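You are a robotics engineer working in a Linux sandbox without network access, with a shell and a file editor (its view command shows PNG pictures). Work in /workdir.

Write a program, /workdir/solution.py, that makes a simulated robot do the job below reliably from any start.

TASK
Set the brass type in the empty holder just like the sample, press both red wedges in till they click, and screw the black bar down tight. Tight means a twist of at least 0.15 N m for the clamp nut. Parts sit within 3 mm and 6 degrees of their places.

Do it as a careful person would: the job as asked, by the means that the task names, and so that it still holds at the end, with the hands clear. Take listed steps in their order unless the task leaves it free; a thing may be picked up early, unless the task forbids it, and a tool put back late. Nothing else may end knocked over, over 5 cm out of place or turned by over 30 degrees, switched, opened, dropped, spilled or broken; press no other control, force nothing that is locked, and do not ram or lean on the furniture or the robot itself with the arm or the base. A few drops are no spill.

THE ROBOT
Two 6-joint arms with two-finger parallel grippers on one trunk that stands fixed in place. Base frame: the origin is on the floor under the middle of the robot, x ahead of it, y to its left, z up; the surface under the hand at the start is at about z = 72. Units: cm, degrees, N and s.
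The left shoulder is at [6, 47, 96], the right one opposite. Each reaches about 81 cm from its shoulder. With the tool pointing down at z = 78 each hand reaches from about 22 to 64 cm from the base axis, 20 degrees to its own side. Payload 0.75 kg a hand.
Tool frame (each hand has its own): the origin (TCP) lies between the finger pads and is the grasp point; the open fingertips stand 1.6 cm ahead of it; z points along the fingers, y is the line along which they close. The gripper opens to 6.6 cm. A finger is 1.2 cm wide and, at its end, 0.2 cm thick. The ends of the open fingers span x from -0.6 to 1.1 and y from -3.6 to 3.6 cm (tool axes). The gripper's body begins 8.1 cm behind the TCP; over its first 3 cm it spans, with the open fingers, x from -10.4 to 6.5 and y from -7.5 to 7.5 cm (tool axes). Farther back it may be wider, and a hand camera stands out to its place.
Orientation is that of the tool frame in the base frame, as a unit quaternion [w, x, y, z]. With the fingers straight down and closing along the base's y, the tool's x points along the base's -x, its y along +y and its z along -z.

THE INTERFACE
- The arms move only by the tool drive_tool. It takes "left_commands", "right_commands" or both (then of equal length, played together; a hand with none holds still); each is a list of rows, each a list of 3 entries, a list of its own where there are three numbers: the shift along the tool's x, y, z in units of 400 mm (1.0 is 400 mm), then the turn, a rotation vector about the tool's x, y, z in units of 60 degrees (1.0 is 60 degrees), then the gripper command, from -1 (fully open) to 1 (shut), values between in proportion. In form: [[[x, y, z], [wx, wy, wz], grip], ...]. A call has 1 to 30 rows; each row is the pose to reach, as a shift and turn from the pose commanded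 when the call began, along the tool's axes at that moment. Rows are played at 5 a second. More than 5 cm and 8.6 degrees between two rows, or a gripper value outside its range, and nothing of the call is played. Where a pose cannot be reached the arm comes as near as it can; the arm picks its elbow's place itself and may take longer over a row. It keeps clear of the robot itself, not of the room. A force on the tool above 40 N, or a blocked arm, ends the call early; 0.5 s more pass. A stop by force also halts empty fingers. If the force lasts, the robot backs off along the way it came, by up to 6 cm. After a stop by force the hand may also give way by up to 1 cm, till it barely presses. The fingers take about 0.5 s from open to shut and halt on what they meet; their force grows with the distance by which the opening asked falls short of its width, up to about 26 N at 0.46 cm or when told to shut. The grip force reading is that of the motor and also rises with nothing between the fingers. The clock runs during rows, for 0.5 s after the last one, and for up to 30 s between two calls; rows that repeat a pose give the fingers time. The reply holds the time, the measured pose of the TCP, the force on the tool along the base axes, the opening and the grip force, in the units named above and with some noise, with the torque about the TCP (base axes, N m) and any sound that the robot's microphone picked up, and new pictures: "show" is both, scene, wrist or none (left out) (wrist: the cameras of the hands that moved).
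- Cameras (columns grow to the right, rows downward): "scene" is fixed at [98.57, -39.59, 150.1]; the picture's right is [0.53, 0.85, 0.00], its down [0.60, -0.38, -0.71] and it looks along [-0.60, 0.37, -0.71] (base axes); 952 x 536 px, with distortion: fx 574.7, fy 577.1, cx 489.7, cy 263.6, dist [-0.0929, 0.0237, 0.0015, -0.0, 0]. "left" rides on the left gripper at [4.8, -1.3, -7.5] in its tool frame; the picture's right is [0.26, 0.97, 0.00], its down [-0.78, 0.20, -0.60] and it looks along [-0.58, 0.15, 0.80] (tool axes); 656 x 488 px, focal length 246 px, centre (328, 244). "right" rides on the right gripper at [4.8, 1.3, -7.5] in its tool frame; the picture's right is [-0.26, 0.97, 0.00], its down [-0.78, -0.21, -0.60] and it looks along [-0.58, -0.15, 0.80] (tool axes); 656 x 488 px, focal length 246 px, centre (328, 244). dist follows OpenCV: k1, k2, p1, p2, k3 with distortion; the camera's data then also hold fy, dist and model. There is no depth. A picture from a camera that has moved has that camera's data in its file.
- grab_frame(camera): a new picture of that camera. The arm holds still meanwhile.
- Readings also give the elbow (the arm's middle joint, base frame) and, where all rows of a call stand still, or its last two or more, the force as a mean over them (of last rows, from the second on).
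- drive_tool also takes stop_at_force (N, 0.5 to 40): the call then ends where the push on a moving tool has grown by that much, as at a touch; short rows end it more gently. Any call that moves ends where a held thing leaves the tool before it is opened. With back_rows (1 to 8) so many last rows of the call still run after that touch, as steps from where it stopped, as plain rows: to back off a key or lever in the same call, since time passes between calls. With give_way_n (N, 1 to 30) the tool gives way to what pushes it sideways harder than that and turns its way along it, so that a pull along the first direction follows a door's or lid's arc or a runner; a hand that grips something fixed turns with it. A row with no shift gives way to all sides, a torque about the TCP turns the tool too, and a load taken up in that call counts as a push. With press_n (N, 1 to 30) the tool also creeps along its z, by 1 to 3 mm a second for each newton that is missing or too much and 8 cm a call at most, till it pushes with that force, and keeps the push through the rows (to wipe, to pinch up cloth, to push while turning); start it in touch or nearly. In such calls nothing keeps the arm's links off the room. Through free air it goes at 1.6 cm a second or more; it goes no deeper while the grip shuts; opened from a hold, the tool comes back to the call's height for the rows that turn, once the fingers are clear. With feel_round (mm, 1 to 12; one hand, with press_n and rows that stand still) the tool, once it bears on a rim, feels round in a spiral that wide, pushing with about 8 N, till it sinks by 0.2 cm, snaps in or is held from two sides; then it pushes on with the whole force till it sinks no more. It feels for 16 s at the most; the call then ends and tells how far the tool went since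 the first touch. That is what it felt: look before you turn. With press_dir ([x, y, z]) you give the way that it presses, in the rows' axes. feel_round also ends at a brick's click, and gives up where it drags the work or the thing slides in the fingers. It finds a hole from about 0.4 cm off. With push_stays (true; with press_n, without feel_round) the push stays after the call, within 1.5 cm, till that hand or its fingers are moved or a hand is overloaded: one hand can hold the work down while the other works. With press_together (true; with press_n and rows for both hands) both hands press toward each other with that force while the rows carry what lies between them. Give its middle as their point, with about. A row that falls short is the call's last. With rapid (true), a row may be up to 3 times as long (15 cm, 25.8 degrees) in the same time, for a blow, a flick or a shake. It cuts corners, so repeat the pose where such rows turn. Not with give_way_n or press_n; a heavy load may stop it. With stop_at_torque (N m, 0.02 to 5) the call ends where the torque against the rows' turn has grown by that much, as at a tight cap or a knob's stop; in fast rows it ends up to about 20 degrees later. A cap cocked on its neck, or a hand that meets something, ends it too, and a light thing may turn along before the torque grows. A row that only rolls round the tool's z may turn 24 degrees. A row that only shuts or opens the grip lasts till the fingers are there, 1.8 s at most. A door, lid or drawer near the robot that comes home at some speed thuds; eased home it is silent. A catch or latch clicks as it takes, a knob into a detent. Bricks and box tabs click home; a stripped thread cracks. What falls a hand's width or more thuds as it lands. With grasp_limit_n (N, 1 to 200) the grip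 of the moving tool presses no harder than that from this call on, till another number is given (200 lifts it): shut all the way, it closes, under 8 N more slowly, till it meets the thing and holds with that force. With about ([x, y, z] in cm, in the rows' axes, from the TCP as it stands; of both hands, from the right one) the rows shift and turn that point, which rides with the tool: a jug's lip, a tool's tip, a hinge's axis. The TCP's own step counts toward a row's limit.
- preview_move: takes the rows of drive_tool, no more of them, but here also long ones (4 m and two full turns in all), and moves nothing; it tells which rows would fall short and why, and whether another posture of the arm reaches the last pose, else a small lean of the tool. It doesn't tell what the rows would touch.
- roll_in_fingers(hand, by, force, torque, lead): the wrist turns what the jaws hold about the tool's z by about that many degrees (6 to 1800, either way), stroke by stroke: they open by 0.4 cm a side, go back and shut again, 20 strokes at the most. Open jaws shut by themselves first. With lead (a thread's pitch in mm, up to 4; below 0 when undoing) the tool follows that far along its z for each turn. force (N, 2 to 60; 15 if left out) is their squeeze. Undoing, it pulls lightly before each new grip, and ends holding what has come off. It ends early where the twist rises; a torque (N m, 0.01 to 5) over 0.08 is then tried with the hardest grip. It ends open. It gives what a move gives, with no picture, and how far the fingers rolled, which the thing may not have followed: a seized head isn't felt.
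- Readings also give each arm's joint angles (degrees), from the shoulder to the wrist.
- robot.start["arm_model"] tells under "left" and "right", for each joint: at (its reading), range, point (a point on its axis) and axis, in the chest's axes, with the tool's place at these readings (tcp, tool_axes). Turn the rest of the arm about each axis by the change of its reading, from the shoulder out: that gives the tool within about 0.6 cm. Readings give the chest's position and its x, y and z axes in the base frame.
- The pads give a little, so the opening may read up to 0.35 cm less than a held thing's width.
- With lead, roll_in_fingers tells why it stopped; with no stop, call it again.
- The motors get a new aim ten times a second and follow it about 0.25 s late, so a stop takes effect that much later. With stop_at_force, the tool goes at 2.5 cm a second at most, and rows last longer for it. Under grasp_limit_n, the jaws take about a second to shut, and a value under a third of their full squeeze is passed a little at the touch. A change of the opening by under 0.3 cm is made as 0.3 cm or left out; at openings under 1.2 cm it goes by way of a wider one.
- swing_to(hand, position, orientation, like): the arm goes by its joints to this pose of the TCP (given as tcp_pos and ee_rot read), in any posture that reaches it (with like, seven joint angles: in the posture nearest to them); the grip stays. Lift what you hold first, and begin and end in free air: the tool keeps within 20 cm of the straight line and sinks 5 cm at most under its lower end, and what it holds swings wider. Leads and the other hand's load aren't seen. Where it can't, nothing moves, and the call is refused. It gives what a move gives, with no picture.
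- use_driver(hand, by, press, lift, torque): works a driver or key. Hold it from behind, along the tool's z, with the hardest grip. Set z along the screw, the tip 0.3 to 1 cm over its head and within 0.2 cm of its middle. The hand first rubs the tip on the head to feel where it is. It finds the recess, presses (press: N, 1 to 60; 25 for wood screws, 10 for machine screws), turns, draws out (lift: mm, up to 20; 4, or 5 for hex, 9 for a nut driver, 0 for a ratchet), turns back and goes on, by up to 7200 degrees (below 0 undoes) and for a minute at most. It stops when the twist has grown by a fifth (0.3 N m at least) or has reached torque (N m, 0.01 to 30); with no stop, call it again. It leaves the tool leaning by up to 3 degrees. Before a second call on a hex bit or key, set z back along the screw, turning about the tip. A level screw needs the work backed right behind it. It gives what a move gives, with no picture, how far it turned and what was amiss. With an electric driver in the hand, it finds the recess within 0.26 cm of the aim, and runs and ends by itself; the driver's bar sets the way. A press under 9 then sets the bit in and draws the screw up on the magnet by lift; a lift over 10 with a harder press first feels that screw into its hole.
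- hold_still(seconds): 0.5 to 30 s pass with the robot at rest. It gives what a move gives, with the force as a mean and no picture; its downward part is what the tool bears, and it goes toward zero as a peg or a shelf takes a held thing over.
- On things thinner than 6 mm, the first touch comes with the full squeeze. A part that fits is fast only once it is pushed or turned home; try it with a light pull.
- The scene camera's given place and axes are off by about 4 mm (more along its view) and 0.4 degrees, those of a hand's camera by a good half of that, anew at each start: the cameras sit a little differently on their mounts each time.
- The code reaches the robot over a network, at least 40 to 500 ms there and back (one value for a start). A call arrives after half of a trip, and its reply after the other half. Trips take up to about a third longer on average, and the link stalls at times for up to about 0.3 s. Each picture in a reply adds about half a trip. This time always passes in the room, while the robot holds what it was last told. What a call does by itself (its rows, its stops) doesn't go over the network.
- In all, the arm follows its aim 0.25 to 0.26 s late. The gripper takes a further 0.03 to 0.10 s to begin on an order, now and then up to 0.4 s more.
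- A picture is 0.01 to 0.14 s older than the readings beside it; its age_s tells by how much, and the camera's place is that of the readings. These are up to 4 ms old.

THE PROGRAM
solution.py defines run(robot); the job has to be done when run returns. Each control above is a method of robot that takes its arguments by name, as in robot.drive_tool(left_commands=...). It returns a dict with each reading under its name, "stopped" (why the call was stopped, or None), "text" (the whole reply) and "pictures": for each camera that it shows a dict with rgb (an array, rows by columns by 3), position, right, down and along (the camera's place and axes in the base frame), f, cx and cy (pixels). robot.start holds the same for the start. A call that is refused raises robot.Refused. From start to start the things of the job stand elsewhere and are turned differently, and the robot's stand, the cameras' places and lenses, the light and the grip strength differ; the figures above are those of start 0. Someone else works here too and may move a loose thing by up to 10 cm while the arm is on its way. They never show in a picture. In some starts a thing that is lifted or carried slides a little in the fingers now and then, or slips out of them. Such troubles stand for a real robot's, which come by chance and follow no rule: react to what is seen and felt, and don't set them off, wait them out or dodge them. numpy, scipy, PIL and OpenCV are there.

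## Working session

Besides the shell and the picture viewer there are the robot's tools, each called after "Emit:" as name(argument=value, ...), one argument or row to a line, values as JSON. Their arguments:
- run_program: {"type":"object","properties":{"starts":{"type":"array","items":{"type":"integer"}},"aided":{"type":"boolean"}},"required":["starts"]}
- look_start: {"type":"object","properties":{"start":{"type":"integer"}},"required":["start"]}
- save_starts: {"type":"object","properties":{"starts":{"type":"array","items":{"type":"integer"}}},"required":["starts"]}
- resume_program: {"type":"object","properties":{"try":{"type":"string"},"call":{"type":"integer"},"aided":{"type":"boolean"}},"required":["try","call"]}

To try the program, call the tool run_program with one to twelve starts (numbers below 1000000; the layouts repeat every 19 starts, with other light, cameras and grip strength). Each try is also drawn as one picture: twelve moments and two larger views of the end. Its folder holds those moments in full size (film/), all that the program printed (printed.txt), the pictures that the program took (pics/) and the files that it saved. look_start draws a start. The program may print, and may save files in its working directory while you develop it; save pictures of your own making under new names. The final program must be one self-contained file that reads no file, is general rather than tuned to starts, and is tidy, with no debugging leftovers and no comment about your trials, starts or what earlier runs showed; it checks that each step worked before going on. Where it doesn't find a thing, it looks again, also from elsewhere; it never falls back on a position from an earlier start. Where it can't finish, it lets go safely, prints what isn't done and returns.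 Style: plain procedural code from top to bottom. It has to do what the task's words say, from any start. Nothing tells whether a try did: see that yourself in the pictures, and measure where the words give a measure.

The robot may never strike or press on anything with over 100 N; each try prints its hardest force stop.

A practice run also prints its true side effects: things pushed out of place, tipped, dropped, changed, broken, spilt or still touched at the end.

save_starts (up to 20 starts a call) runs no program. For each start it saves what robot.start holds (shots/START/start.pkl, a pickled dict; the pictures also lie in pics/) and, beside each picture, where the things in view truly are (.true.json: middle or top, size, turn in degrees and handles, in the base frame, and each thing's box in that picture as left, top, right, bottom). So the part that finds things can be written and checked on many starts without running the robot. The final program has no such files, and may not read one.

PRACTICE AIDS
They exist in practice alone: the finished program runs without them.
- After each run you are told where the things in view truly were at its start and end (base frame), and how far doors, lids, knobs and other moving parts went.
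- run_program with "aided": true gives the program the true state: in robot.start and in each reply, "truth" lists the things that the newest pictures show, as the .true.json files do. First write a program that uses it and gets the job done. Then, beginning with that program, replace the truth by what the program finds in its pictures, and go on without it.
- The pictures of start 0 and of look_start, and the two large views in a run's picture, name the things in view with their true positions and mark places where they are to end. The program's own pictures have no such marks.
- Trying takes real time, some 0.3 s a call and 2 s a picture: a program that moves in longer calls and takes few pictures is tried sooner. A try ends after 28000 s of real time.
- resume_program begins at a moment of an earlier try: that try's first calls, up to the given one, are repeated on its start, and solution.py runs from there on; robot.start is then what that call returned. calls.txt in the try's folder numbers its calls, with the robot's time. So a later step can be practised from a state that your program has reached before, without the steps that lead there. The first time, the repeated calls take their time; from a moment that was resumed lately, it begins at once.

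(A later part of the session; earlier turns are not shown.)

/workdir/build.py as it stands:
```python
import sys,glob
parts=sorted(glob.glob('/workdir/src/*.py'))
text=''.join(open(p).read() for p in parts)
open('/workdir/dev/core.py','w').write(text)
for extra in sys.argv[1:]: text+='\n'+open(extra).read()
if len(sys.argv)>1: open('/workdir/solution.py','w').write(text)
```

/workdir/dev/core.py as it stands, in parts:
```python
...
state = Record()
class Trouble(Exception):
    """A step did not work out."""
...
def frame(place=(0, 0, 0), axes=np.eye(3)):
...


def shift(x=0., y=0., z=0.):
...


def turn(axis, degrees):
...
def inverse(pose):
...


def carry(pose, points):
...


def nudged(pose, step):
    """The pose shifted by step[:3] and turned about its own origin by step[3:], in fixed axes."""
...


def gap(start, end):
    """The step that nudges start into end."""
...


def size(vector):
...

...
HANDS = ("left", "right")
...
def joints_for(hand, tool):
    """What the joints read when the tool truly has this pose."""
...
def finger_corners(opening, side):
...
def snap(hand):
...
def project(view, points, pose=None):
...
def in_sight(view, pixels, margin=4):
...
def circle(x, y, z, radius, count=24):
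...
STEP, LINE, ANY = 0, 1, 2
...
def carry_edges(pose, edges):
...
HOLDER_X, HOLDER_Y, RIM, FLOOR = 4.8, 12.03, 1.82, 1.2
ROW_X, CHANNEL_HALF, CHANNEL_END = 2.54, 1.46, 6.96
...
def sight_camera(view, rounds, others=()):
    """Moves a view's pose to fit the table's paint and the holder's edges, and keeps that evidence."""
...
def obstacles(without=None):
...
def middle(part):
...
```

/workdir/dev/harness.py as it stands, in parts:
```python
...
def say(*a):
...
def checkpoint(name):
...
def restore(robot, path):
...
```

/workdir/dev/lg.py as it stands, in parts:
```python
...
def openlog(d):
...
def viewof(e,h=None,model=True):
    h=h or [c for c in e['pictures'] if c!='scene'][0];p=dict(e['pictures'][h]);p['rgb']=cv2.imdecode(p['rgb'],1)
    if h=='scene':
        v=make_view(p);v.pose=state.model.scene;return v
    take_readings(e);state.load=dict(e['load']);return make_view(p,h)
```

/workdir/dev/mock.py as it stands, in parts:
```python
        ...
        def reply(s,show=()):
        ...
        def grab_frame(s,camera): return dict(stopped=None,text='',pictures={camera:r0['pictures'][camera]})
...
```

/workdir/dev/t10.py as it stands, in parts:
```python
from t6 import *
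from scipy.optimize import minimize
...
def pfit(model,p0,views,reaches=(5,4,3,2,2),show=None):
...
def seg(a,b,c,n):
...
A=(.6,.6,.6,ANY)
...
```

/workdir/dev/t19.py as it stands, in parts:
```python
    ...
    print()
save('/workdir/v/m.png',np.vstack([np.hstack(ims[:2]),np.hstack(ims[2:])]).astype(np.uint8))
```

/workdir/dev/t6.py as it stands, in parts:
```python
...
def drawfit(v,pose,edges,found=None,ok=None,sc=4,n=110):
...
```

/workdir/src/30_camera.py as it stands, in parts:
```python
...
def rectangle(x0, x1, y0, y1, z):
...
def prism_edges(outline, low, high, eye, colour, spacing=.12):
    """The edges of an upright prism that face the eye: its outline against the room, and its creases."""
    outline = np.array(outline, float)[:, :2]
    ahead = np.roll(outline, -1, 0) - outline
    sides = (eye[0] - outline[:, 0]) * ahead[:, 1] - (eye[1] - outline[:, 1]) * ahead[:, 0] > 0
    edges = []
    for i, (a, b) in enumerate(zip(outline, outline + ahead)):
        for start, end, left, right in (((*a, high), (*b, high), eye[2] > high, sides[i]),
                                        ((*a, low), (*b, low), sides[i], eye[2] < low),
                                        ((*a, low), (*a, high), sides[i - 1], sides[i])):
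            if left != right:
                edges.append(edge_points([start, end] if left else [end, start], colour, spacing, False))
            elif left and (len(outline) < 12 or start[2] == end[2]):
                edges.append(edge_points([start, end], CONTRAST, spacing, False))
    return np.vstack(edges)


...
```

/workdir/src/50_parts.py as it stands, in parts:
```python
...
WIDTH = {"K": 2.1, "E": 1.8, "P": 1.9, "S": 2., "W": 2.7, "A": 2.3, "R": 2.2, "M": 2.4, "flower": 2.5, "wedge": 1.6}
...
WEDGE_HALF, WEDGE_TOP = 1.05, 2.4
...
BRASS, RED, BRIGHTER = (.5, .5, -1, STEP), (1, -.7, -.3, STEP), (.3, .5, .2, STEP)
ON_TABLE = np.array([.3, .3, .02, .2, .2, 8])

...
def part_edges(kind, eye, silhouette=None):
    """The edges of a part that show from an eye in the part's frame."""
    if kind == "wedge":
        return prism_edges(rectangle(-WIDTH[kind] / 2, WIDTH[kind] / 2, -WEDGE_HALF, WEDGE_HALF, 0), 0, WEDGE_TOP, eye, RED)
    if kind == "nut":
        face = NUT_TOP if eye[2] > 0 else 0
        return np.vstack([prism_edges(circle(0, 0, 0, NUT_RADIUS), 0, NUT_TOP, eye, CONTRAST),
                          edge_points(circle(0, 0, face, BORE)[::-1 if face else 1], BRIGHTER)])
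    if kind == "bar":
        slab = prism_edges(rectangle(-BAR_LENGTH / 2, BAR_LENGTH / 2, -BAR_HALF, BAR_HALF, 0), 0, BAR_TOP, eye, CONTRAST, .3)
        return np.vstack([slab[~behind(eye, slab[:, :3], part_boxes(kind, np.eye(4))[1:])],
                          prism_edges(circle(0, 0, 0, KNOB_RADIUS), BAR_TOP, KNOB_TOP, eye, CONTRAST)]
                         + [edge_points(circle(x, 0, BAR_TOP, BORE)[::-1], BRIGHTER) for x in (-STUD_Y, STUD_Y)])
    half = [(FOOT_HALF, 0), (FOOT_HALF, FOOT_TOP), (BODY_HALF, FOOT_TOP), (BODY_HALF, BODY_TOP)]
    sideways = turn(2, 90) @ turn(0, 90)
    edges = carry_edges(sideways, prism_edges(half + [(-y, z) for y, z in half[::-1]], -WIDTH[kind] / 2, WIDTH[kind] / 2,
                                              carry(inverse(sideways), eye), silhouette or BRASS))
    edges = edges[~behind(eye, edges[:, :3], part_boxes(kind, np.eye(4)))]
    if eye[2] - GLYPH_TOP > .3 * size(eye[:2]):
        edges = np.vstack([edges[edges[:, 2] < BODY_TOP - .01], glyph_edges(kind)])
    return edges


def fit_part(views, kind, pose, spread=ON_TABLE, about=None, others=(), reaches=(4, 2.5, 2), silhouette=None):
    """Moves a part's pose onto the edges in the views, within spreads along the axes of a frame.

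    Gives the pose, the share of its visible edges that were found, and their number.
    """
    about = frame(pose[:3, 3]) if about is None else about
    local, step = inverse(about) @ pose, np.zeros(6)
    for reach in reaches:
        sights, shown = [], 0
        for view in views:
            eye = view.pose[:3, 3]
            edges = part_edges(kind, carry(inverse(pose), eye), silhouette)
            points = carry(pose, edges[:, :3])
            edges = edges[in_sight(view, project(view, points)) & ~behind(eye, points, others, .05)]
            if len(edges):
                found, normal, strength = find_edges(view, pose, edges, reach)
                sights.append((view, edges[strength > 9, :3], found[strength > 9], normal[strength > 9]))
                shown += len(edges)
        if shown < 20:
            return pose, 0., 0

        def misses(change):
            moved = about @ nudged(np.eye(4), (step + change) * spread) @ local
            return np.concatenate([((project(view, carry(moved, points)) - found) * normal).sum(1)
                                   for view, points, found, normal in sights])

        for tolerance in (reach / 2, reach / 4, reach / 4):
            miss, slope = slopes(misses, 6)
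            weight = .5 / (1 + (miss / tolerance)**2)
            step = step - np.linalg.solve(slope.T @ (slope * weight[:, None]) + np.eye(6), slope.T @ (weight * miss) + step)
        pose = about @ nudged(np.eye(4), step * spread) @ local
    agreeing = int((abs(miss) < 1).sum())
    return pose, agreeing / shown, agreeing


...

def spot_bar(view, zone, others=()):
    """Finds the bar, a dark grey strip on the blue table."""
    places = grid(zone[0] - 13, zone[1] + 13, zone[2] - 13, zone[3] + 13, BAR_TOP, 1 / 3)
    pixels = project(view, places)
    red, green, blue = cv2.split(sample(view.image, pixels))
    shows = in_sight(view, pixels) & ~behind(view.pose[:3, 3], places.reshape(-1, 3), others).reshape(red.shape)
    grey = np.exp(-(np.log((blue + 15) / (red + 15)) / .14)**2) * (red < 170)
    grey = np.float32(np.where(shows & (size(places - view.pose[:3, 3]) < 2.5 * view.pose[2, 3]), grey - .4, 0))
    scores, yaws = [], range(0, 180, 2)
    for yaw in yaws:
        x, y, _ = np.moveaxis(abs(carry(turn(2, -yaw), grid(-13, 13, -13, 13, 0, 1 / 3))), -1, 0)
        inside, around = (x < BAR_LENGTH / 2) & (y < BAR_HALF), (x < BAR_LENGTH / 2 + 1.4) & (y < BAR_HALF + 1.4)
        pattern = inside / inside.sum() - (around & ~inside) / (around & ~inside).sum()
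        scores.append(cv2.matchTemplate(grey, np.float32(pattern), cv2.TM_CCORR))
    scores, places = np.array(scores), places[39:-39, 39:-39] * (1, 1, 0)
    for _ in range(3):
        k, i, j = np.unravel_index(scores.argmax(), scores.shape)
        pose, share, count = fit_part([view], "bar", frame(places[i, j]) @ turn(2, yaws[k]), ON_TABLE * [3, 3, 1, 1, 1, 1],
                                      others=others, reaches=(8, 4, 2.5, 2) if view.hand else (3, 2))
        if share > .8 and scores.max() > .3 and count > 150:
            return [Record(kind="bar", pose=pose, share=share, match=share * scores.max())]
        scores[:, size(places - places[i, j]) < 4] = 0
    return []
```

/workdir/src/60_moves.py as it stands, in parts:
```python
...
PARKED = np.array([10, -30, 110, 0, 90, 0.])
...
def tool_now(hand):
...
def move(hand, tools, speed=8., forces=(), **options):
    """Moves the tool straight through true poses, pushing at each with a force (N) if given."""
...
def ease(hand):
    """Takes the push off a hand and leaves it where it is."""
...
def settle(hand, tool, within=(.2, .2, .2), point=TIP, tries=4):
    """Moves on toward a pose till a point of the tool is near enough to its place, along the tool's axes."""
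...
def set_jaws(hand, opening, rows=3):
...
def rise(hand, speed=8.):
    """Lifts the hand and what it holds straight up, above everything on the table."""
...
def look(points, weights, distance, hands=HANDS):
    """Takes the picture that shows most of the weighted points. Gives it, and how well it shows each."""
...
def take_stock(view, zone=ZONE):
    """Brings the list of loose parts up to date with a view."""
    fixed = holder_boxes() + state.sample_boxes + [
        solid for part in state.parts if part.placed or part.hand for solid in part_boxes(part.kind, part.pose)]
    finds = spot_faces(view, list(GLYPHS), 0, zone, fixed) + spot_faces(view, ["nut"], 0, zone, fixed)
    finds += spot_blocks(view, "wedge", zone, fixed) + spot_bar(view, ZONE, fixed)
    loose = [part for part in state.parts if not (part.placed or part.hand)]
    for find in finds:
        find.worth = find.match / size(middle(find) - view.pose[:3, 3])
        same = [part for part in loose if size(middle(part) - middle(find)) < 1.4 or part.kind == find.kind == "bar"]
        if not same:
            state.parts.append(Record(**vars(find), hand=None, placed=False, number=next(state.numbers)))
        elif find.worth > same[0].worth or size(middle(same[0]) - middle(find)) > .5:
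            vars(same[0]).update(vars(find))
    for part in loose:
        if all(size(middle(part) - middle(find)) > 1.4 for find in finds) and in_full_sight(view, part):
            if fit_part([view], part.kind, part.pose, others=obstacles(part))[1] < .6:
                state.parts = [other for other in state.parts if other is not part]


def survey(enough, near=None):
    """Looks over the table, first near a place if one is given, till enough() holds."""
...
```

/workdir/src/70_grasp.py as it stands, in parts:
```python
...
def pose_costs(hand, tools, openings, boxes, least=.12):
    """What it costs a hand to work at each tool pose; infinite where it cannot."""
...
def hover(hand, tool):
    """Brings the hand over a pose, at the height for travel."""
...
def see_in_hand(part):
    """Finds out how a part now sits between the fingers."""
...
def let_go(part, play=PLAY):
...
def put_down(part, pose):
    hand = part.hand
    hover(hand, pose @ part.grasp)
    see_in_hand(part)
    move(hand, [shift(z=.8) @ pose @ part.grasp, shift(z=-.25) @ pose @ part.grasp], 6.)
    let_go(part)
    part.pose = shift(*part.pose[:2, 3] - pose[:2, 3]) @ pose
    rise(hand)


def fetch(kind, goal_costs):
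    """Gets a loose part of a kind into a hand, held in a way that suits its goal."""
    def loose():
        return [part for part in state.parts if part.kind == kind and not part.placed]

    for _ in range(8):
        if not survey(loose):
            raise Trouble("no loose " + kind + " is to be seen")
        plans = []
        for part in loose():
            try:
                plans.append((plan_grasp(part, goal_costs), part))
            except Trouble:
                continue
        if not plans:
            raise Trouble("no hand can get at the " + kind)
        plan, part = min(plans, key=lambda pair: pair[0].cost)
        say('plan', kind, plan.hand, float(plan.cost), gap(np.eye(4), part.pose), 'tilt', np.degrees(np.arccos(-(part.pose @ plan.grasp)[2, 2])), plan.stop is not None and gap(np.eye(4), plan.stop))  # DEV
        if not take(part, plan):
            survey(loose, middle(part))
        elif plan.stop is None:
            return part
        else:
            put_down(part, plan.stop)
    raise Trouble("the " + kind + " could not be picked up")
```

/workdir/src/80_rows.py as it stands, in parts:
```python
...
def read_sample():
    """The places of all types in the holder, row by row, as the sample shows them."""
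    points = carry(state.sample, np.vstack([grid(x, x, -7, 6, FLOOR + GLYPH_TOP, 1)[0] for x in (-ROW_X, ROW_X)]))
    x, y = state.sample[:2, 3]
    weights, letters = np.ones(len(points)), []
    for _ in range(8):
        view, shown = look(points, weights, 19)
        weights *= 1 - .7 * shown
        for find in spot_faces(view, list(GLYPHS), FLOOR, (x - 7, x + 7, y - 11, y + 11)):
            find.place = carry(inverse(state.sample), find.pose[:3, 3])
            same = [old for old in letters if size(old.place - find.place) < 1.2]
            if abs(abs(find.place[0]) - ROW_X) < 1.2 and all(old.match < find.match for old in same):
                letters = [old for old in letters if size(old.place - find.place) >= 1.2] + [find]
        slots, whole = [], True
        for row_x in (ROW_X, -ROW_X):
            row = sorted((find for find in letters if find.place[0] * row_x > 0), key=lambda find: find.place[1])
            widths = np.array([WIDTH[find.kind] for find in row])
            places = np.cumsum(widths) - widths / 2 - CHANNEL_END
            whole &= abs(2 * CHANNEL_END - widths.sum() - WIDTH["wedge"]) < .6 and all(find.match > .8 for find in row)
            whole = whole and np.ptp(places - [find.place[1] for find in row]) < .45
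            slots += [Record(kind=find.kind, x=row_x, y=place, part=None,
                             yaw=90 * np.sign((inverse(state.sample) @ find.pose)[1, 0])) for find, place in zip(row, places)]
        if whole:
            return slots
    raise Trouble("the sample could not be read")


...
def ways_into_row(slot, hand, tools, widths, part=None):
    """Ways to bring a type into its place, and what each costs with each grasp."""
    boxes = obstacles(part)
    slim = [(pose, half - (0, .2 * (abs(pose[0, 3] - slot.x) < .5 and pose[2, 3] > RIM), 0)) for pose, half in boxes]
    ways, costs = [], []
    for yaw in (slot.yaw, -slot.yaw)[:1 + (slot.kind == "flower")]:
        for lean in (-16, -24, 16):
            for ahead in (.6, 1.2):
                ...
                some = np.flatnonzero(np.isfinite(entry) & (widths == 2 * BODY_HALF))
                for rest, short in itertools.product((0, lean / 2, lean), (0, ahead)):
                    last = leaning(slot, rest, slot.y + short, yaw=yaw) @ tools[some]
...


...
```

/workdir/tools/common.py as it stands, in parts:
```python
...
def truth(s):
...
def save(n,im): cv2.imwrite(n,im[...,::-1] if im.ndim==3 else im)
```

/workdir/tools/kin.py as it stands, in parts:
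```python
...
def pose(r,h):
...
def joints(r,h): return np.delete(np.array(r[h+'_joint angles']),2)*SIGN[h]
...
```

```bash
cd /workdir && tail -n +2 runs/014_start0/say.txt | sed 's/np.float64//; s/namespace//' | cut -c1-150
```

```text
   3   96.2 checkpoint slot0
   3   96.2 plan K left 5.42 [ -3.7   34.1    0.     0.01  -0.06 175.27] tilt 14.96 [  -9.    2.    0.   -0.   -0. -150.]
  14  120.0 plan K right 2.55 [  -8.85    1.92    0.     -0.     -0.   -150.  ] tilt 22.5 False
  27  153.2 in hand 0.99 [-0.14  0.07  0.1   0.05 -0.56  0.14] 1.94
  27  153.2 way (yaw=(-90.0), lean=-16, ahead=0.6, rest=-8.0, short=0) 1.91
  28  154.9 entry [-0.08 -0.24 -0.04 -0.29  0.12 -0.02]
  29  156.7 down [ 0.04 -0.25  0.1  -0.05 -0.04 -0.31]
  30  158.6 slid [ 0.04  0.18  0.12  0.39 -0.18  0.24] [2.43 6.2  4.36]
  35  164.3 placed K [-0.05  0.03  0.06  0.11  0.27 -0.96] 0.75 132
  35  164.3 time 54.54
  35  164.3 checkpoint slot1
  35  164.3 plan E left 7.01 [   4.7    17.92   -0.     -0.02   -0.09 -117.86] tilt 22.55 [  -9.    2.    0.   -0.   -0. -150.]
  46  188.2 plan E right 3.95 [  -8.91    2.05    0.     -0.     -0.   -150.  ] tilt 22.5 False
  49  200.7 plan E right 3.86 [ -14.06    3.64   -0.     -0.04    0.04 -149.96] tilt 22.48 False
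  57  220.8 in hand 0.98 [-0.09  0.08  0.04  0.1   1.36 -0.21] 1.94
  57  220.8 way (yaw=(-90.0), lean=-24, ahead=0.6, rest=-12.0, short=0) 2.32
  58  222.6 entry [-0.18 -0.1   0.01 -0.01  0.28  0.07]
  59  224.6 down [ 0.01 -0.08  0.04  0.07 -0.12  0.07]
  60  226.4 slid [-0.01  0.02  0.05  0.14 -0.18  0.2 ] [0.71 5.22 3.54]
  65  232.2 placed E [ 0.02  0.13  0.04  0.38 -0.93  0.48] 1.0 148
  65  232.2 time 63.7
  65  232.2 checkpoint slot2
  65  232.2 plan E left 7.15 [ -8.49   8.59  -0.     0.06  -0.01 -46.56] tilt 29.99 False
  73  250.7 in hand 0.93 [ 0.03 -0.07 -0.02 -0.04 -0.2  -0.24] 1.94
  73  250.7 way (yaw=(-90.0), lean=-24, ahead=0.6, rest=-24, short=0) 4.01
  74  252.5 entry [-0.05  0.04  0.1   0.23  0.14 -0.18]
  75  254.3 down [ 0.04  0.13  0.01  0.17 -0.12 -0.13]
  76  256.3 slid [-0.03 -0.09  0.26 -0.   -0.05  0.27] [-2.11  7.35  1.28]
  81  262.0 placed E [-0.18  0.09  0.12  3.74  3.72  1.87] 0.35 69
  81  262.0 time 32.26
  81  262.0 checkpoint slot3
  81  262.0 plan P left 6.95 [-12.52  41.98  -0.    -0.02  -0.01  -3.36] tilt 7.48 [ -13.   15.    0.   -0.   -0. -105.]
  92  284.1 plan P left 4.48 [ -12.92   15.07    0.     -0.     -0.   -105.  ] tilt 30.0 False
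 100  303.4 in hand 0.95 [ 0.08 -0.03 -0.03 -0.3  -1.07  0.17] 1.94
 100  303.4 way (yaw=(-90.0), lean=-24, ahead=0.6, rest=-24, short=0) 3.58
 101  305.2 entry [-0.02  0.13  0.24  0.06  0.19  0.12]
 102  307.1 down [-0.01  0.03 -0.07  0.15 -0.04 -0.22]
 103  308.9 slid [ 0.01  0.1  -0.07  0.28  0.22  0.01] [-3.51  8.97  1.95]
 108  314.8 placed P [-0.04  0.06 -0.04 -0.54 -0.   -0.38] 0.98 114
 108  314.8 time 52.26
 108  314.8 checkpoint slot4
 108  314.8 plan S left 3.89 [  -1.58   23.49    0.     -0.02   -0.04 -108.28] tilt 30.04 False
 116  328.5 in hand 1.0 [ 0.01 -0.04  0.05 -0.5  -0.1   0.24] 1.94
 116  328.5 way (yaw=(-90.0), lean=-24, ahead=0.6, rest=-12.0, short=0) 2.91
 117  330.2 entry [0.01 0.11 0.16 0.17 0.16 0.01]
 118  332.3 down [-0.07  0.01 -0.01  0.14 -0.22 -0.21]
 119  334.3 slid [-0.04  0.1  -0.07  0.29  0.31  0.05] [-4.2   8.98  2.95]
 124  340.3 placed S [ 0.01  0.03  0.03 -0.55 -1.1   0.66] 0.9 148
 124  340.3 time 26.36
 124  340.3 checkpoint slot5
 124  340.3 plan flower left 3.44 [  7.43  34.21   0.     0.03   0.01 -96.06] tilt 22.48 False
 132  355.2 in hand 0.98 [ 0.06 -0.03 -0.07 -0.45 -0.61  0.72] 1.96
 132  355.2 way (yaw=(-90.0), lean=-24, ahead=0.6, rest=-12.0, short=0) 2.74
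 133  357.0 entry [ 0.08  0.12 -0.05  0.01  0.11  0.24]
 134  359.1 down [-0.02  0.12 -0.09  0.15 -0.16 -0.06]
 135  361.1 slid [-0.02  0.08 -0.03  0.13  0.19  0.02] [-2.8   7.79  0.5 ]
 140  367.1 placed flower [ 0.03  0.18 -0.08 -0.56  0.03  0.26] 0.99 169
 140  367.1 time 26.41
 140  367.1 checkpoint slot6
 140  367.1 plan W left 4.47 [-14.45  26.4   -0.     0.02   0.05 -76.88] tilt 37.45 False
 147  380.2 in hand 0.97 [ 0.07 -0.02 -0.08 -0.09 -4.91 -0.2 ] 1.96
 147  380.2 way (yaw=(-90.0), lean=-24, ahead=0.6, rest=-24, short=0) 3.88
 148  381.9 entry [-0.04 -0.2   0.27 -0.32 -0.06 -0.08]
 149  383.7 down [-0.02  0.12  0.02 -0.2  -0.31 -0.3 ]
 150  385.6 slid [-0.13 -0.12  0.31 -0.08 -0.33 -0.22] [-1.66  6.9   0.84]
 155  391.4 placed W [ -0.06   0.13   0.28   0.08 -11.48   0.11] 0.8 151
 155  391.4 time 20.69
 155  391.4 checkpoint slot7
 155  391.4 plan A left 3.32 [ -14.63   36.42   -0.     -0.      0.03 -174.73] tilt 30.0 False
 164  409.9 in hand 0.99 [ 0.05 -0.03  0.   -0.35  1.01  0.17] 1.94
 164  409.9 way (yaw=(-90.0), lean=-24, ahead=0.6, rest=-12.0, short=0) 2.72
 165  411.6 entry [-0.05  0.13 -0.    0.3  -0.03  0.06]
 166  413.7 down [-0.01  0.15 -0.07  0.42 -0.09 -0.31]
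 167  415.5 slid [-0.01  0.12 -0.06  0.07  0.27  0.09] [-1.86  6.54  0.1 ]
 172  421.4 placed A [ 0.05  0.1   0.12  0.29 -1.56  0.2 ] 1.0 110
 172  421.4 time 26.88
 172  421.4 checkpoint slot8
 172  421.4 plan R left 2.94 [-13.2   -2.54  -0.    -0.04   0.01 -92.65] tilt 30.02 False
 181  435.2 in hand 0.99 [ 0.01 -0.01  0.02 -0.05  1.08  0.  ] 1.94
 181  435.2 way (yaw=(-90.0), lean=-16, ahead=0.6, rest=-8.0, short=0) 2.16
 182  437.0 entry [-0.16  0.04 -0.03  0.21  0.26  0.01]
 183  438.9 down [-0.01  0.18  0.05 -0.05 -0.3   0.2 ]
 184  440.7 slid [-0.    0.09  0.12  0.1  -0.19  0.24] [-1.02  5.76 -0.06]
 189  446.6 placed R [ 0.05  0.07  0.15  0.34 -1.43  0.38] 0.99 183
 189  446.6 time 23.86
 189  446.6 checkpoint slot9
 189  446.6 plan M left 1.99 [-9.35 34.58 -0.    0.05 -0.01 43.77] tilt 30.02 False
 198  471.1 in hand 1.0 [ 0.02 -0.03 -0.04 -0.21  0.29  0.21] 1.94
 198  471.1 way (yaw=(-90.0), lean=-16, ahead=0.6, rest=0, short=0) 1.62
 199  473.0 entry [ 0.07  0.09 -0.    0.33 -0.03 -0.19]
 200  475.2 down [-0.03  0.1  -0.1   0.18 -0.46 -0.15]
 201  477.0 slid [-0.02  0.1  -0.    0.22 -0.11  0.03] [-2.71  6.4   0.35]
 206  483.3 placed M [-0.02  0.07 -0.13 -0.01 -0.41  0.27] 0.91 165
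 206  483.3 time 35.2
 206  483.3 checkpoint slot10
 206  483.3 plan flower right 4.65 [-6.87 -7.72  0.    0.01 -0.03 41.05] tilt 22.53 False
 215  503.9 in hand 0.91 [ 0.08  0.09 -0.05 -0.19 -0.57 -0.15] 1.96
 215  503.9 way (yaw=(90.0), lean=-24, ahead=0.6, rest=-12.0, short=0) 3.12
 216  505.8 entry [ 0.16 -0.03  0.25  0.28  0.25 -0.4 ]
 217  507.8 down [ 0.26 -0.16 -0.04 -0.12 -0.17 -0.28]
 218  509.6 slid [ 0.25  0.25  0.01  0.68 -0.97  0.14] [ 5.49 10.82  2.83]
 223  515.4 placed flower [ 0.13  0.18 -0.11  1.03 -0.72  0.45] 0.97 142
 223  515.4 time 36.8
 223  515.4 checkpoint rows
```

```bash
cd /workdir/dev; cat > show.py <<'E'
"""show.py run n1 n2 ... : crops of wrist pictures nearest after these calls"""
from lg import *
L=openlog(sys.argv[1]);ims=[]
for a in sys.argv[2:]:
    e=[e for e in L if e.get('pictures') and e['n']>=int(a)][0];v=viewof(e);ims.append(cv2.resize(v.image[40:300,170:490],None,fx=1.5,fy=1.5,interpolation=cv2.INTER_CUBIC).clip(0,255).astype(np.uint8));cv2.putText(ims[-1],str(e['n']),(5,25),0,.8,(0,255,0),2)
n=min(len(ims),3)
while len(ims)%n: ims.append(ims[0]*0)
save('/workdir/v/m.png',np.vstack([np.hstack(ims[i:i+n]) for i in range(0,len(ims),n)]))
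E
python show.py 014_start0 73 81 108 155 172 223
```

```text
(no output)
```

View /workdir/v/m.png

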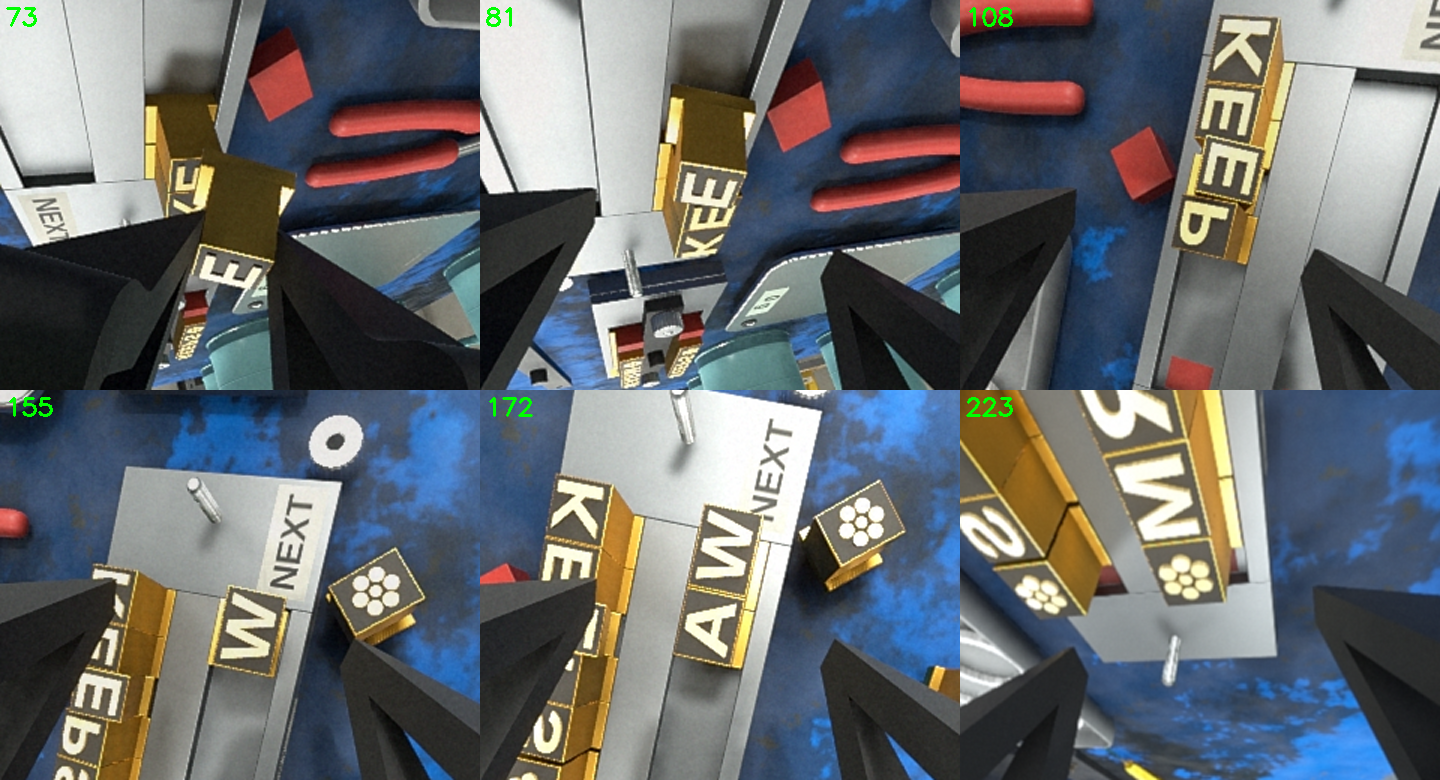

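```bash
cd /workdir/dev; cat > t20.py <<'E'
from lg import *
L=openlog('014_start0');V=[viewof(e) for e in L if e.get('pictures')];ims=[]
for p in state.parts:
    if p.kind=='wedge':
        c=middle(p);ok=sorted([v for v in V if in_sight(v,project(v,c[None]),25)[0]],key=lambda v:size(v.pose[:3,3]-c))[:5]
        for v in ok:
            u=project(v,c);ims.append(cv2.resize(cv2.getRectSubPix(v.image,(64,64),tuple(u)),None,fx=5,fy=5,interpolation=cv2.INTER_CUBIC).clip(0,255).astype(np.uint8))
            for d,col in ((1.2,(0,255,0)),): cv2.circle(ims[-1],tuple(((project(v,carry(p.pose,(0,0,2.4)))-u)*5+160).astype(int)),3,col,-1)
        print(gap(np.eye(4),p.pose),p.pose[:3,2])
for x in (0,5.08):
    c=np.array([x,-28.5+6.1,3.]);V2=[viewof(e) for e in openlog('012_start0') if e.get('pictures')]
    for v in V2[:3]: ims.append(cv2.resize(cv2.getRectSubPix(v.image,(64,64),tuple(project(v,c))),None,fx=5,fy=5,interpolation=cv2.INTER_CUBIC).clip(0,255).astype(np.uint8))
save('/workdir/v/m.png',np.vstack([np.hstack(ims[i:i+5]) for i in range(0,15,5)]))
E
python t20.py
```

```text
[ -12.56    7.1     0.8  -111.     28.77  111.  ] [-0.87  0.49 -0.  ]
[  7.43  -3.45   0.8  -96.35  46.74  96.3 ] [-0.62  0.79 -0.  ]
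```

View /workdir/v/m.png

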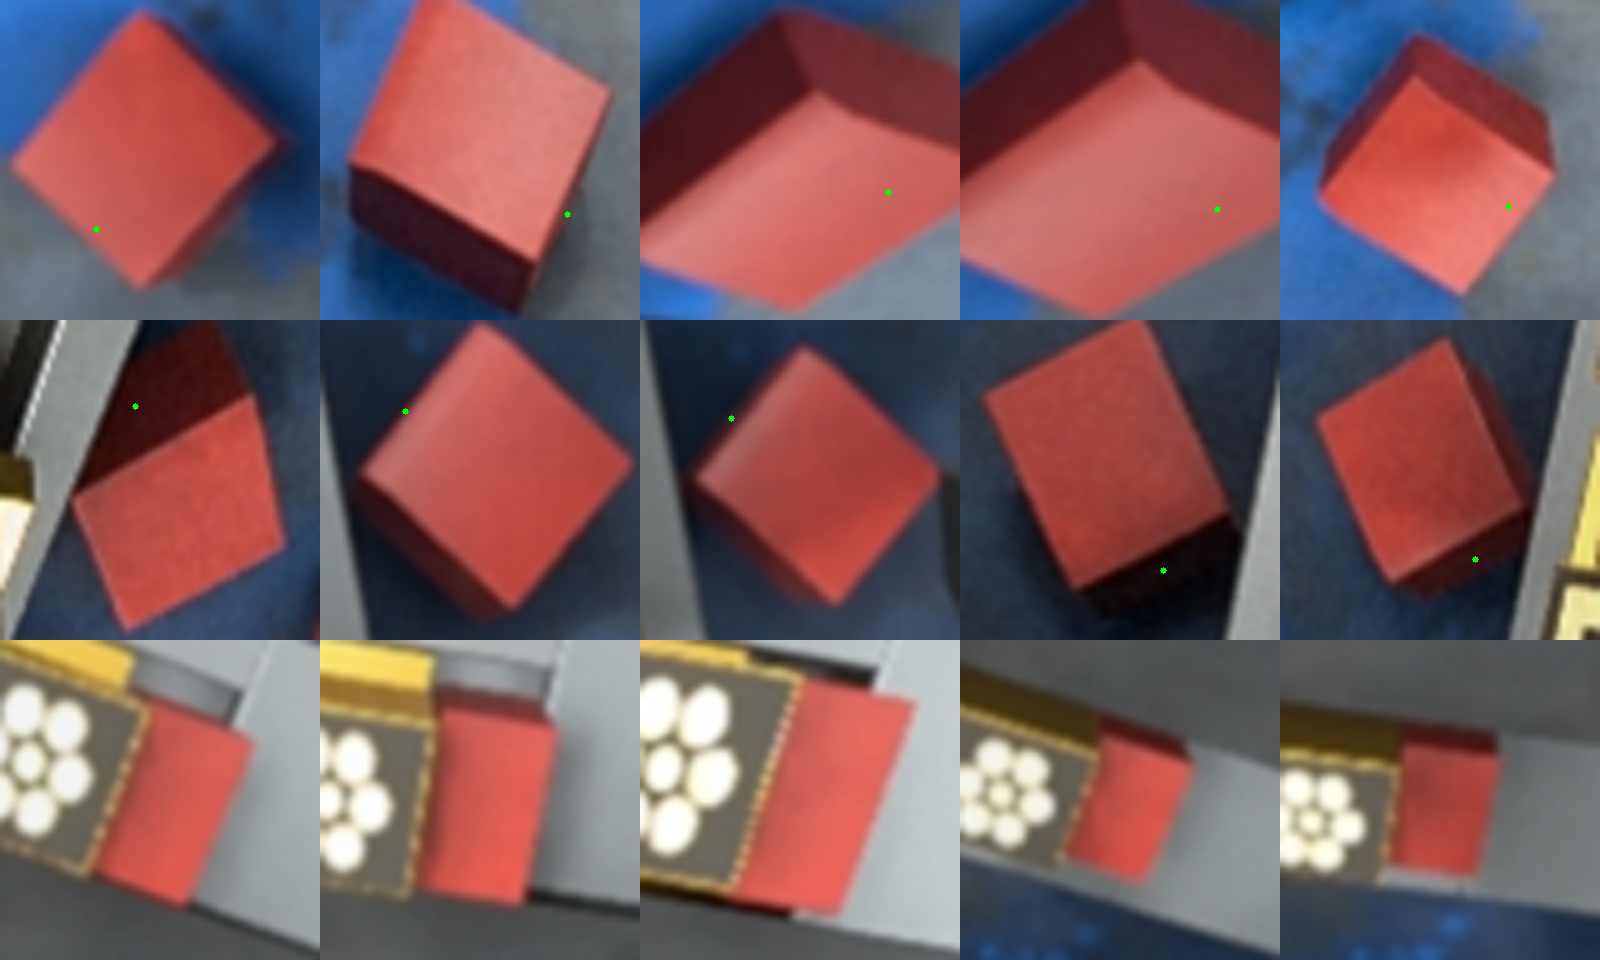

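```bash
cd /workdir/dev; cat > t21.py <<'E'
from lg import *
from t6 import drawfit
from t10 import pfit,seg
L=openlog('014_start0');V=[viewof(e) for e in L if e.get('pictures')];ims=[]
def wedge(p,eye,p0):
    def pose(p): return shift(p.x,p.y,0)@turn(2,p.yaw)
    def prof(p): return np.array([(-p.l,0),(p.l-p.b,0),(p.l,p.c0),(p.l,p.t-p.c1),(p.l-p.b,p.t),(-p.l,p.t)])
    e=carry(inverse(pose(p0)),eye);P0=prof(p0);P=prof(p);A=np.roll(P0,-1,0)-P0
    sides=(e[0]-P0[:,0])*A[:,1]-(e[2]-P0[:,1])*A[:,0]>0;E=[]
    for i in range(6):
        j=(i+1)%6
        for s in (-1,1):
            if sides[i] or e[1]*s>p0.w: E.append(seg((P[i,0],s*p.w,P[i,1]),(P[j,0],s*p.w,P[j,1]),(1,.3,.3,ANY),12 if i not in(1,3) else 5))
        if (sides[i] or sides[i-1]) and not(i in(1,4) and sides[i] and sides[i-1]): E.append(seg((P[i,0],-p.w,P[i,1]),(P[i,0],p.w,P[i,1]),(1,.3,.3,ANY),12))
    return carry_edges(pose(p),np.vstack(E))
for p,yaw in zip([p for p in state.parts if p.kind=='wedge'],(-29,128)):
    c=middle(p);ok=sorted([v for v in V if in_sight(v,project(v,c[None]),35)[0]],key=lambda v:size(v.pose[:3,3]-c))[:10]
    for v in ok: sight_camera(v,((3,3),(3,2)),obstacles())
    import t10
    r=pfit(wedge,dict(x=c[0],y=c[1],yaw=yaw,l=1.2,w=1.05,t=1.6,b=.5,c0=.08,c1=.08),ok)
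    for v in ok[:5]: ims.append(drawfit(v,np.eye(4),wedge(r,v.pose[:3,3],r),n=106,sc=3))
save('/workdir/v/m.png',np.vstack([np.hstack(ims[i:i+5]) for i in range(0,10,5)]))
E
sed -i 's/^from t6 import \*/from lg import *\nfrom t6 import drawfit,old/' t10.py; python t21.py
```

```text
1100 0.25 {'x': -13.611, 'y': 7.692, 'yaw': -27.502, 'l': 1.182, 'w': 1.036, 't': 1.567, 'b': 0.398, 'c0': 0.135, 'c1': 0.175}
1072 0.13 {'x': 6.715, 'y': -2.533, 'yaw': 127.176, 'l': 1.193, 'w': 1.05, 't': 1.536, 'b': 0.447, 'c0': 0.13, 'c1': 0.172}
```

```bash
cd /workdir && python - <<'E'
p='src/50_parts.py';s=open(p).read()
s=s.replace('''        return prism_edges(rectangle(-WIDTH[kind] / 2, WIDTH[kind] / 2, -WEDGE_HALF, WEDGE_HALF, 0), 0, WEDGE_TOP, eye, RED)
''','''        half = [(.63, 0), (.79, .45), (.79, WEDGE_TOP)]
        upright = turn(0, 90)
        return carry_edges(upright, prism_edges(half + [(-x, z) for x, z in half[::-1]], -WEDGE_HALF, WEDGE_HALF,
                                                carry(inverse(upright), eye), RED, .08))
''')
s=s.replace('''    Gives the pose, the share of its visible edges that were found, and their number.
''','''    Gives the pose, the share of its visible edges that were found, and how far off they lie.
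''').replace("            return pose, 0., 0\n","            return pose, 0., 1.\n").replace('''    agreeing = int((abs(miss) < 1).sum())
    return pose, agreeing / shown, agreeing
''','''    return pose, (abs(miss) < 1).sum() / shown, float((miss**2).clip(0, 1).sum() / (len(miss) + 1e-6))
''').replace('''pose, share, count = fit_part([view], "bar"''','''pose, share, _ = fit_part([view], "bar"''').replace("if share > .8 and scores.max() > .3 and count > 150:","if share > .8 and scores.max() > .3:")
open(p,'w').write(s)
p='src/30_camera.py';s=open(p).read()
s=s.replace('''            elif left and (len(outline) < 12 or start[2] == end[2]):
''','''            elif left and (start[2] == end[2] or ahead[i] @ ahead[i - 1] < .8 * size(ahead[i]) * size(ahead[i - 1])):
''')
open(p,'w').write(s)
E
python build.py; cd dev; cat > t22.py <<'E'
from lg import *
from common import truth
FLIP=shift(z=WEDGE_TOP)@turn(1,180)
for d,s in (('014_start0',0),('007_start0',0),('007_start3',3),('007_start7',7)):
    L=openlog(d);site=nudged(state.site,state.values[:6]);V=[viewof(e) for e in L if e.get('pictures')]
    for t in truth(s):
        if 'wedge' not in t['name']: continue
        c=carry(inverse(site),t['centre']);c[2]=0;P=frame(c)@turn(2,t['yaw'])@shift(1.2,0,.79)@turn(1,-90);out=[]
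        for v in V:
            if in_sight(v,project(v,c[None]),25)[0] and size(v.pose[:3,3]-c)<28:
                p,sh,_=fit_part([v],'wedge',P,ON_TABLE*[3,3,3,1,1,1],reaches=(12,8,4,2))
                if sh<.7: continue
                r=[fit_part([v],'wedge',p@F,ON_TABLE*[1,1,3,2,2,1],reaches=(2.5,2)) for F in (np.eye(4),FLIP)]
                ray=carry(inverse(p),v.pose[:3,3])-[0,0,1.2];out.append((size(ray),'%.0f[%.1f %.1f]%+.2f(%.2f)'%(size(ray),abs(ray[1])/size(ray),ray[2]/size(ray),r[1][2]-r[0][2],r[0][2])))
        print(d,*[o[1] for o in sorted(out)[:12]])
E
python t22.py
```

```text
014_start0 17[0.1 -0.8]+0.02(0.06) 17[0.3 -0.0]+0.05(0.09) 17[0.3 -0.2]+0.07(0.16) 17[0.1 -0.4]+0.22(0.05) 18[0.0 -0.7]-0.02(0.06) 18[0.2 -0.4]+0.16(0.09) 18[0.0 -0.4]+0.33(0.03) 18[0.2 -0.5]+0.05(0.13) 19[0.3 -0.1]+0.04(0.06) 19[0.3 -0.4]+0.24(0.12) 20[0.1 -0.5]+0.14(0.07) 20[0.1 -0.5]+0.19(0.14)
014_start0 16[0.2 -0.2]+0.15(0.24) 18[0.5 0.1]+0.10(0.10) 18[0.3 -0.7]+0.33(0.08) 19[0.3 -0.6]+0.33(0.12) 19[0.4 -0.3]+0.22(0.12) 19[0.5 0.0]+0.05(0.08) 22[0.1 -0.6]+0.01(0.07) 23[0.8 -0.4]+0.33(0.10)
007_start0 22[0.1 -0.6]-0.02(0.09) 23[0.6 0.2]+0.07(0.17) 24[0.3 0.2]+0.04(0.14) 25[0.4 -0.5]+0.28(0.14) 26[0.7 0.0]+0.08(0.09) 27[0.2 -0.4]+0.20(0.10)
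007_start0 20[0.1 -0.3]+0.13(0.17) 23[0.3 -0.5]+0.09(0.13) 23[0.2 0.1]+0.02(0.10) 24[0.2 -0.6]+0.04(0.10) 26[0.0 -0.4]+0.14(0.05)
007_start3 21[0.2 0.5]+0.17(0.12) 22[0.1 0.6]+0.17(0.11) 24[0.1 0.4]+0.07(0.06) 25[0.1 0.7]+0.13(0.09) 27[0.2 0.4]+0.13(0.08)
007_start3 21[0.4 -0.2]+0.07(0.04) 23[0.1 -0.1]+0.03(0.14)
007_start7 20[0.3 -0.1]+0.10(0.10) 22[0.5 0.0]+0.06(0.04) 24[0.2 -0.1]+0.08(0.31) 27[0.2 0.6]+0.14(0.09)
007_start7 19[0.1 -0.1]+0.03(0.20) 22[0.2 -0.4]+0.13(0.14) 25[0.0 -0.4]+0.17(0.03) 27[0.3 -0.6]+0.17(0.15) 27[0.7 -0.2]+0.16(0.13)
```

```bash
cd /workdir && python - <<'E'
p='src/50_parts.py';s=open(p).read()
s=s.replace('''def spot_bar(''','''def which_way_up(view, pose, others=()):
    """Points along a wedge toward its plain end, the longer the clearer the bevel shows."""
    fits = [fit_part([view], "wedge", pose @ flip, ON_TABLE * [1, 1, 3, 2, 2, 1], others=others, reaches=(2.5, 2))
            for flip in (np.eye(4), UPSIDE_DOWN)]
    return pose[:3, 2] * np.clip(fits[1][2] - fits[0][2], -.2, .2) * (max(fits[0][1], fits[1][1]) > .8)


def spot_bar(''').replace('''ON_TABLE = np.array''','''UPSIDE_DOWN = shift(z=WEDGE_TOP) @ turn(1, 180)
ON_TABLE = np.array''')
open(p,'w').write(s)
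p='src/60_moves.py';s=open(p).read()
s=s.replace('''        if not same:
            state.parts.append(Record(**vars(find), hand=None, placed=False, number=next(state.numbers)))
        elif find.worth > same[0].worth or size(middle(same[0]) - middle(find)) > .5:
            vars(same[0]).update(vars(find))
''','''        part = same[0] if same else Record(**vars(find), hand=None, placed=False, up=np.zeros(3))
        if not same:
            state.parts.append(part)
        elif find.worth > part.worth or size(middle(part) - middle(find)) > .5:
            vars(part).update(vars(find))
        if part.kind == "wedge":
            part.up = part.pose[:3, 2] * (part.pose[:3, 2] @ (part.up + which_way_up(view, find.pose, fixed)))
            part.pose = part.pose @ UPSIDE_DOWN if part.pose[:3, 2] @ part.up < 0 else part.pose
''')
open(p,'w').write(s)
p='src/70_grasp.py';s=open(p).read()
s=s.replace('''        plans = []
''','''        unclear = [part for part in loose() if kind == "wedge" and size(part.up) < .3]
        if unclear and looks < 8:
            take_stock(look(middle(unclear[0])[None], np.ones(1), 16)[0])
            looks += 1
            continue
        plans = []
''').replace("    for _ in range(8):\n        if not survey(loose)","    looks = 0\n    for _ in range(16):\n        if not survey(loose)")
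s=s.replace("    part.pose = shift(*part.pose[:2, 3] - pose[:2, 3]) @ pose\n","    part.pose, part.up = shift(*part.pose[:2, 3] - pose[:2, 3]) @ pose, pose[:3, 2]\n")
s+='''

def poke_pose(point, without):
    """A hand, and a pose in which its shut fingertips bear on a point from above."""
    tools = np.array([turn(2, azimuth) @ turn(1, 180 - tilt) @ turn(2, roll) for azimuth in range(0, 360, 15)
                      for tilt in np.arange(0, 46, 7.5) for roll in range(0, 360, 45)])
    tips = np.vstack([finger_corners(0, side)[0] for side in (-1, 1)]) @ np.swapaxes(tools[:, :3, :3], 1, 2)
    bearing = np.exp(-tips[..., 2:] / .15)
    tools[:, :3, 3] = point - np.c_[((tips * bearing).sum(1) / bearing.sum(1))[:, :2], tips[..., 2].min(1)]
    costs = np.array([pose_costs(hand, tools, 0., obstacles(without), 0.) + (abs(state.joints[hand] - PARKED).max() < 8) * .3
                      + abs(np.nan_to_num(joints_for(hand, tools)) - state.joints[hand]).max(1) / 600 for hand in HANDS])
    if not np.isfinite(costs.min()):
        raise Trouble("no hand can get at the " + without.kind)
    hand, way = np.unravel_index(costs.argmin(), costs.shape)
    return HANDS[hand], tools[way]
'''
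open(p,'w').write(s)
p='src/80_rows.py';s=open(p).read()
s=s.replace("for rest, short in itertools.product((0, lean / 2, lean), (0, ahead)):","for rest, short in itertools.product(np.sign(lean) * np.array([0, 6, 11]), (0, ahead)):")
s+='''

def ways_for_wedge(x, hand, tools, widths):
    boxes = [(pose, half - (0, .2 * (abs(pose[0, 3] - x) < .5 and pose[2, 3] > RIM), 0)) for pose, half in obstacles()]
    ways, costs, some = [], [], np.flatnonzero(widths == 2 * WEDGE_HALF)
    for yaw, lean in itertools.product((-90, 90), (0, -6, -12, -18)):
        ways.append(shift(x - WEDGE_HALF, 6.05, FLOOR) @ turn(1, lean) @ shift(WEDGE_HALF) @ turn(2, yaw))
        costs.append(np.full(len(tools), np.inf))
        costs[-1][some] = pose_costs(hand, ways[-1] @ tools[some], widths[some], boxes, 0) + abs(lean) / 6
    return ways, np.array(costs)
'''
open(p,'w').write(s)
E
cat >> dev/harness.py <<'E'
def truth_of(name):
    r = state.robot.grab_frame(camera='scene')
    return [(t['centre'], t['yaw'], t['tilt']) for t in r.get('truth', []) if name in t['name']]
def heard():
    t = state.reply['text']; return t[t.index('heard'):][:40].split('\n')[0] if 'heard' in t else ''
E
cat > dev/e6.py <<'E'
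def main(robot):
    restore(robot, '/workdir/runs/014_start0/cp_rows.pkl')
    for p in state.parts: p.up = np.zeros(3)
    for x in (-ROW_X, ROW_X):
        robot.tag = 'wedge'
        part = fetch('wedge', lambda hand, tools, widths: ways_for_wedge(x, hand, tools, widths)[1].min(0)); hand = part.hand
        ways, costs = ways_for_wedge(x, hand, part.grasp[None], np.array([part.width])); goal = ways[costs.argmin()]
        say('goal', gap(np.eye(4), goal), float(costs.min()))
        hover(hand, goal @ part.grasp); b = part.grasp; say('in hand', see_in_hand(part), gap(np.eye(4), inverse(b) @ part.grasp), state.opening[hand])
        checkpoint('wedge%d' % (x > 0))
        err = lambda: gap(goal, tool_now(hand) @ inverse(part.grasp))
        entry = shift(0, .4, 1.05) @ goal @ part.grasp
        move(hand, [shift(z=2.5) @ entry, entry]); say('entry', err())
        move(hand, [shift(0, -.1, 1.05) @ goal @ part.grasp] * 2, 4., [(0, 0, 0), (0, -6, 0)]); say('pack', err())
        move(hand, [shift(0, -.1, .9) @ goal @ part.grasp, goal @ part.grasp], 4., [(0, -1, 0), (0, 0, -3)], rest=2); say('down', err(), heard(), np.array(state.reply[hand + '_mean force']))
        if x < 0:
            for f in (6, 10, 15, 20, 25):
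                move(hand, [goal @ part.grasp], 6., [(0, 0, -f)], rest=3); say(f, err(), heard(), np.array(state.reply[hand + '_mean force']))
                if heard(): break
        ease(hand); let_go(part); rise(hand); part.placed = True; part.pose = shift(x, 6.05, FLOOR) @ turn(2, 90)
        set_jaws(hand, 6.6); snap(hand); say(truth_of('wedge'))
        if x > 0:
            checkpoint('press')
            hand, tool = poke_pose(carry(part.pose, (0, 0, WEDGE_TOP)) + (0, .1, 0), part); state.asked[hand] = 0
            say('poke', hand, np.degrees(np.arccos(-tool[2, 2])))
            hover(hand, tool); move(hand, [shift(z=1) @ tool]); settle(hand, shift(z=1) @ tool)
            for f in (2, 6, 10, 15, 20, 25, 30):
                move(hand, [tool], 6., [(0, 0, -f)], rest=3); say(f, gap(tool, tool_now(hand)), heard(), np.array(state.reply[hand + '_mean force']))
                if heard(): break
            rise(hand); set_jaws(hand, 6.6); snap(hand); say(truth_of('wedge'))
    checkpoint('wedges')
E
python build.py dev/harness.py dev/e6.py; tail -1 runs/014_start0/calls.txt
```

```text
254 515.4 s drive_tool
```

Emit:
resume_program(
  try="014_start0",
  call=254,
  aided=true,
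)

```text
start 0: the program ran to its end; ended at 584 s after 34 calls; force stops 0; side effects: none; picture: runs/015_start0/film.png
truly, at the start (base frame, cm): letter k type middle [48.8, 33.0, 73.6], turned 175.0 degrees; letter e type middle [43.9, 7.5, 73.6], turned -46.0 degrees; letter e type middle [57.2, 16.9, 73.6], turned -118.0 degrees; letter p type middle [40.0, 40.9, 73.6], turned -3.0 degrees; letter s type middle [50.9, 22.5, 73.6], turned -107.0 degrees; flower type middle [59.9, 33.1, 73.6], turned -96.0 degrees; letter w type middle [38.1, 25.3, 73.6], turned -77.0 degrees; letter a type middle [37.9, 35.3, 73.6], turned -175.0 degrees; letter r type middle [39.3, -3.6, 73.6], turned -93.0 degrees; letter m type middle [43.2, 33.4, 73.6], turned 43.0 degrees; flower type middle [45.6, -8.7, 73.6], turned -139.0 degrees; clamp bar middle [43.8, -34.2, 73.2], turned -87.0 degrees; red wedge middle [59.2, -3.5, 72.8], turned 127.0 degrees; clamp nut middle [48.4, -14.9, 72.7], turned 118.0 degrees; red wedge middle [38.9, 6.7, 72.8], turned -28.0 degrees; clamp nut middle [38.0, -29.5, 72.7], turned -86.0 degrees
truly, at the end (base frame, cm): letter k type middle [55.0, -6.9, 74.8], turned -90.0 degrees; letter e type middle [54.9, -3.2, 75.2], turned -90.0 degrees; letter e type middle [55.0, -5.0, 74.9], turned -90.0 degrees; letter p type middle [55.0, -1.3, 74.9], turned -90.0 degrees; letter s type middle [55.0, 0.6, 74.8], turned -90.0 degrees; flower type middle [55.1, 3.1, 74.9], turned -89.0 degrees; letter w type middle [49.9, -6.6, 74.8], turned -90.0 degrees; letter a type middle [50.0, -4.1, 74.8], turned -90.0 degrees; letter r type middle [50.0, -1.9, 74.9], turned -90.0 degrees; letter m type middle [50.0, 0.4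, 74.9], turned -90.0 degrees; flower type middle [50.0, 2.9, 74.8], turned -90.0 degrees; clamp bar middle [43.8, -34.2, 73.2], turned -87.0 degrees; red wedge middle [59.2, -3.5, 72.8], turned 127.0 degrees; clamp nut middle [48.4, -14.9, 72.7], turned 118.0 degrees; red wedge middle [49.6, 5.3, 75.0], turned 90.0 degrees; clamp nut middle [38.0, -29.5, 72.7], turned -86.0 degrees
Traceback (most recent call last):
  File "solution.py", line 1401, in run
    try: main(Spy(robot))
         ~~~~^^^^^^^^^^^^
  File "solution.py", line 1425, in main
    part = fetch('wedge', lambda hand, tools, widths: ways_for_wedge(x, hand, tools, widths)[1].min(0)); hand = part.hand
  File "solution.py", line 1241, in fetch
    raise Trouble("no hand can get at the " + kind)
<run_path>.Trouble: no hand can get at the wedge
```

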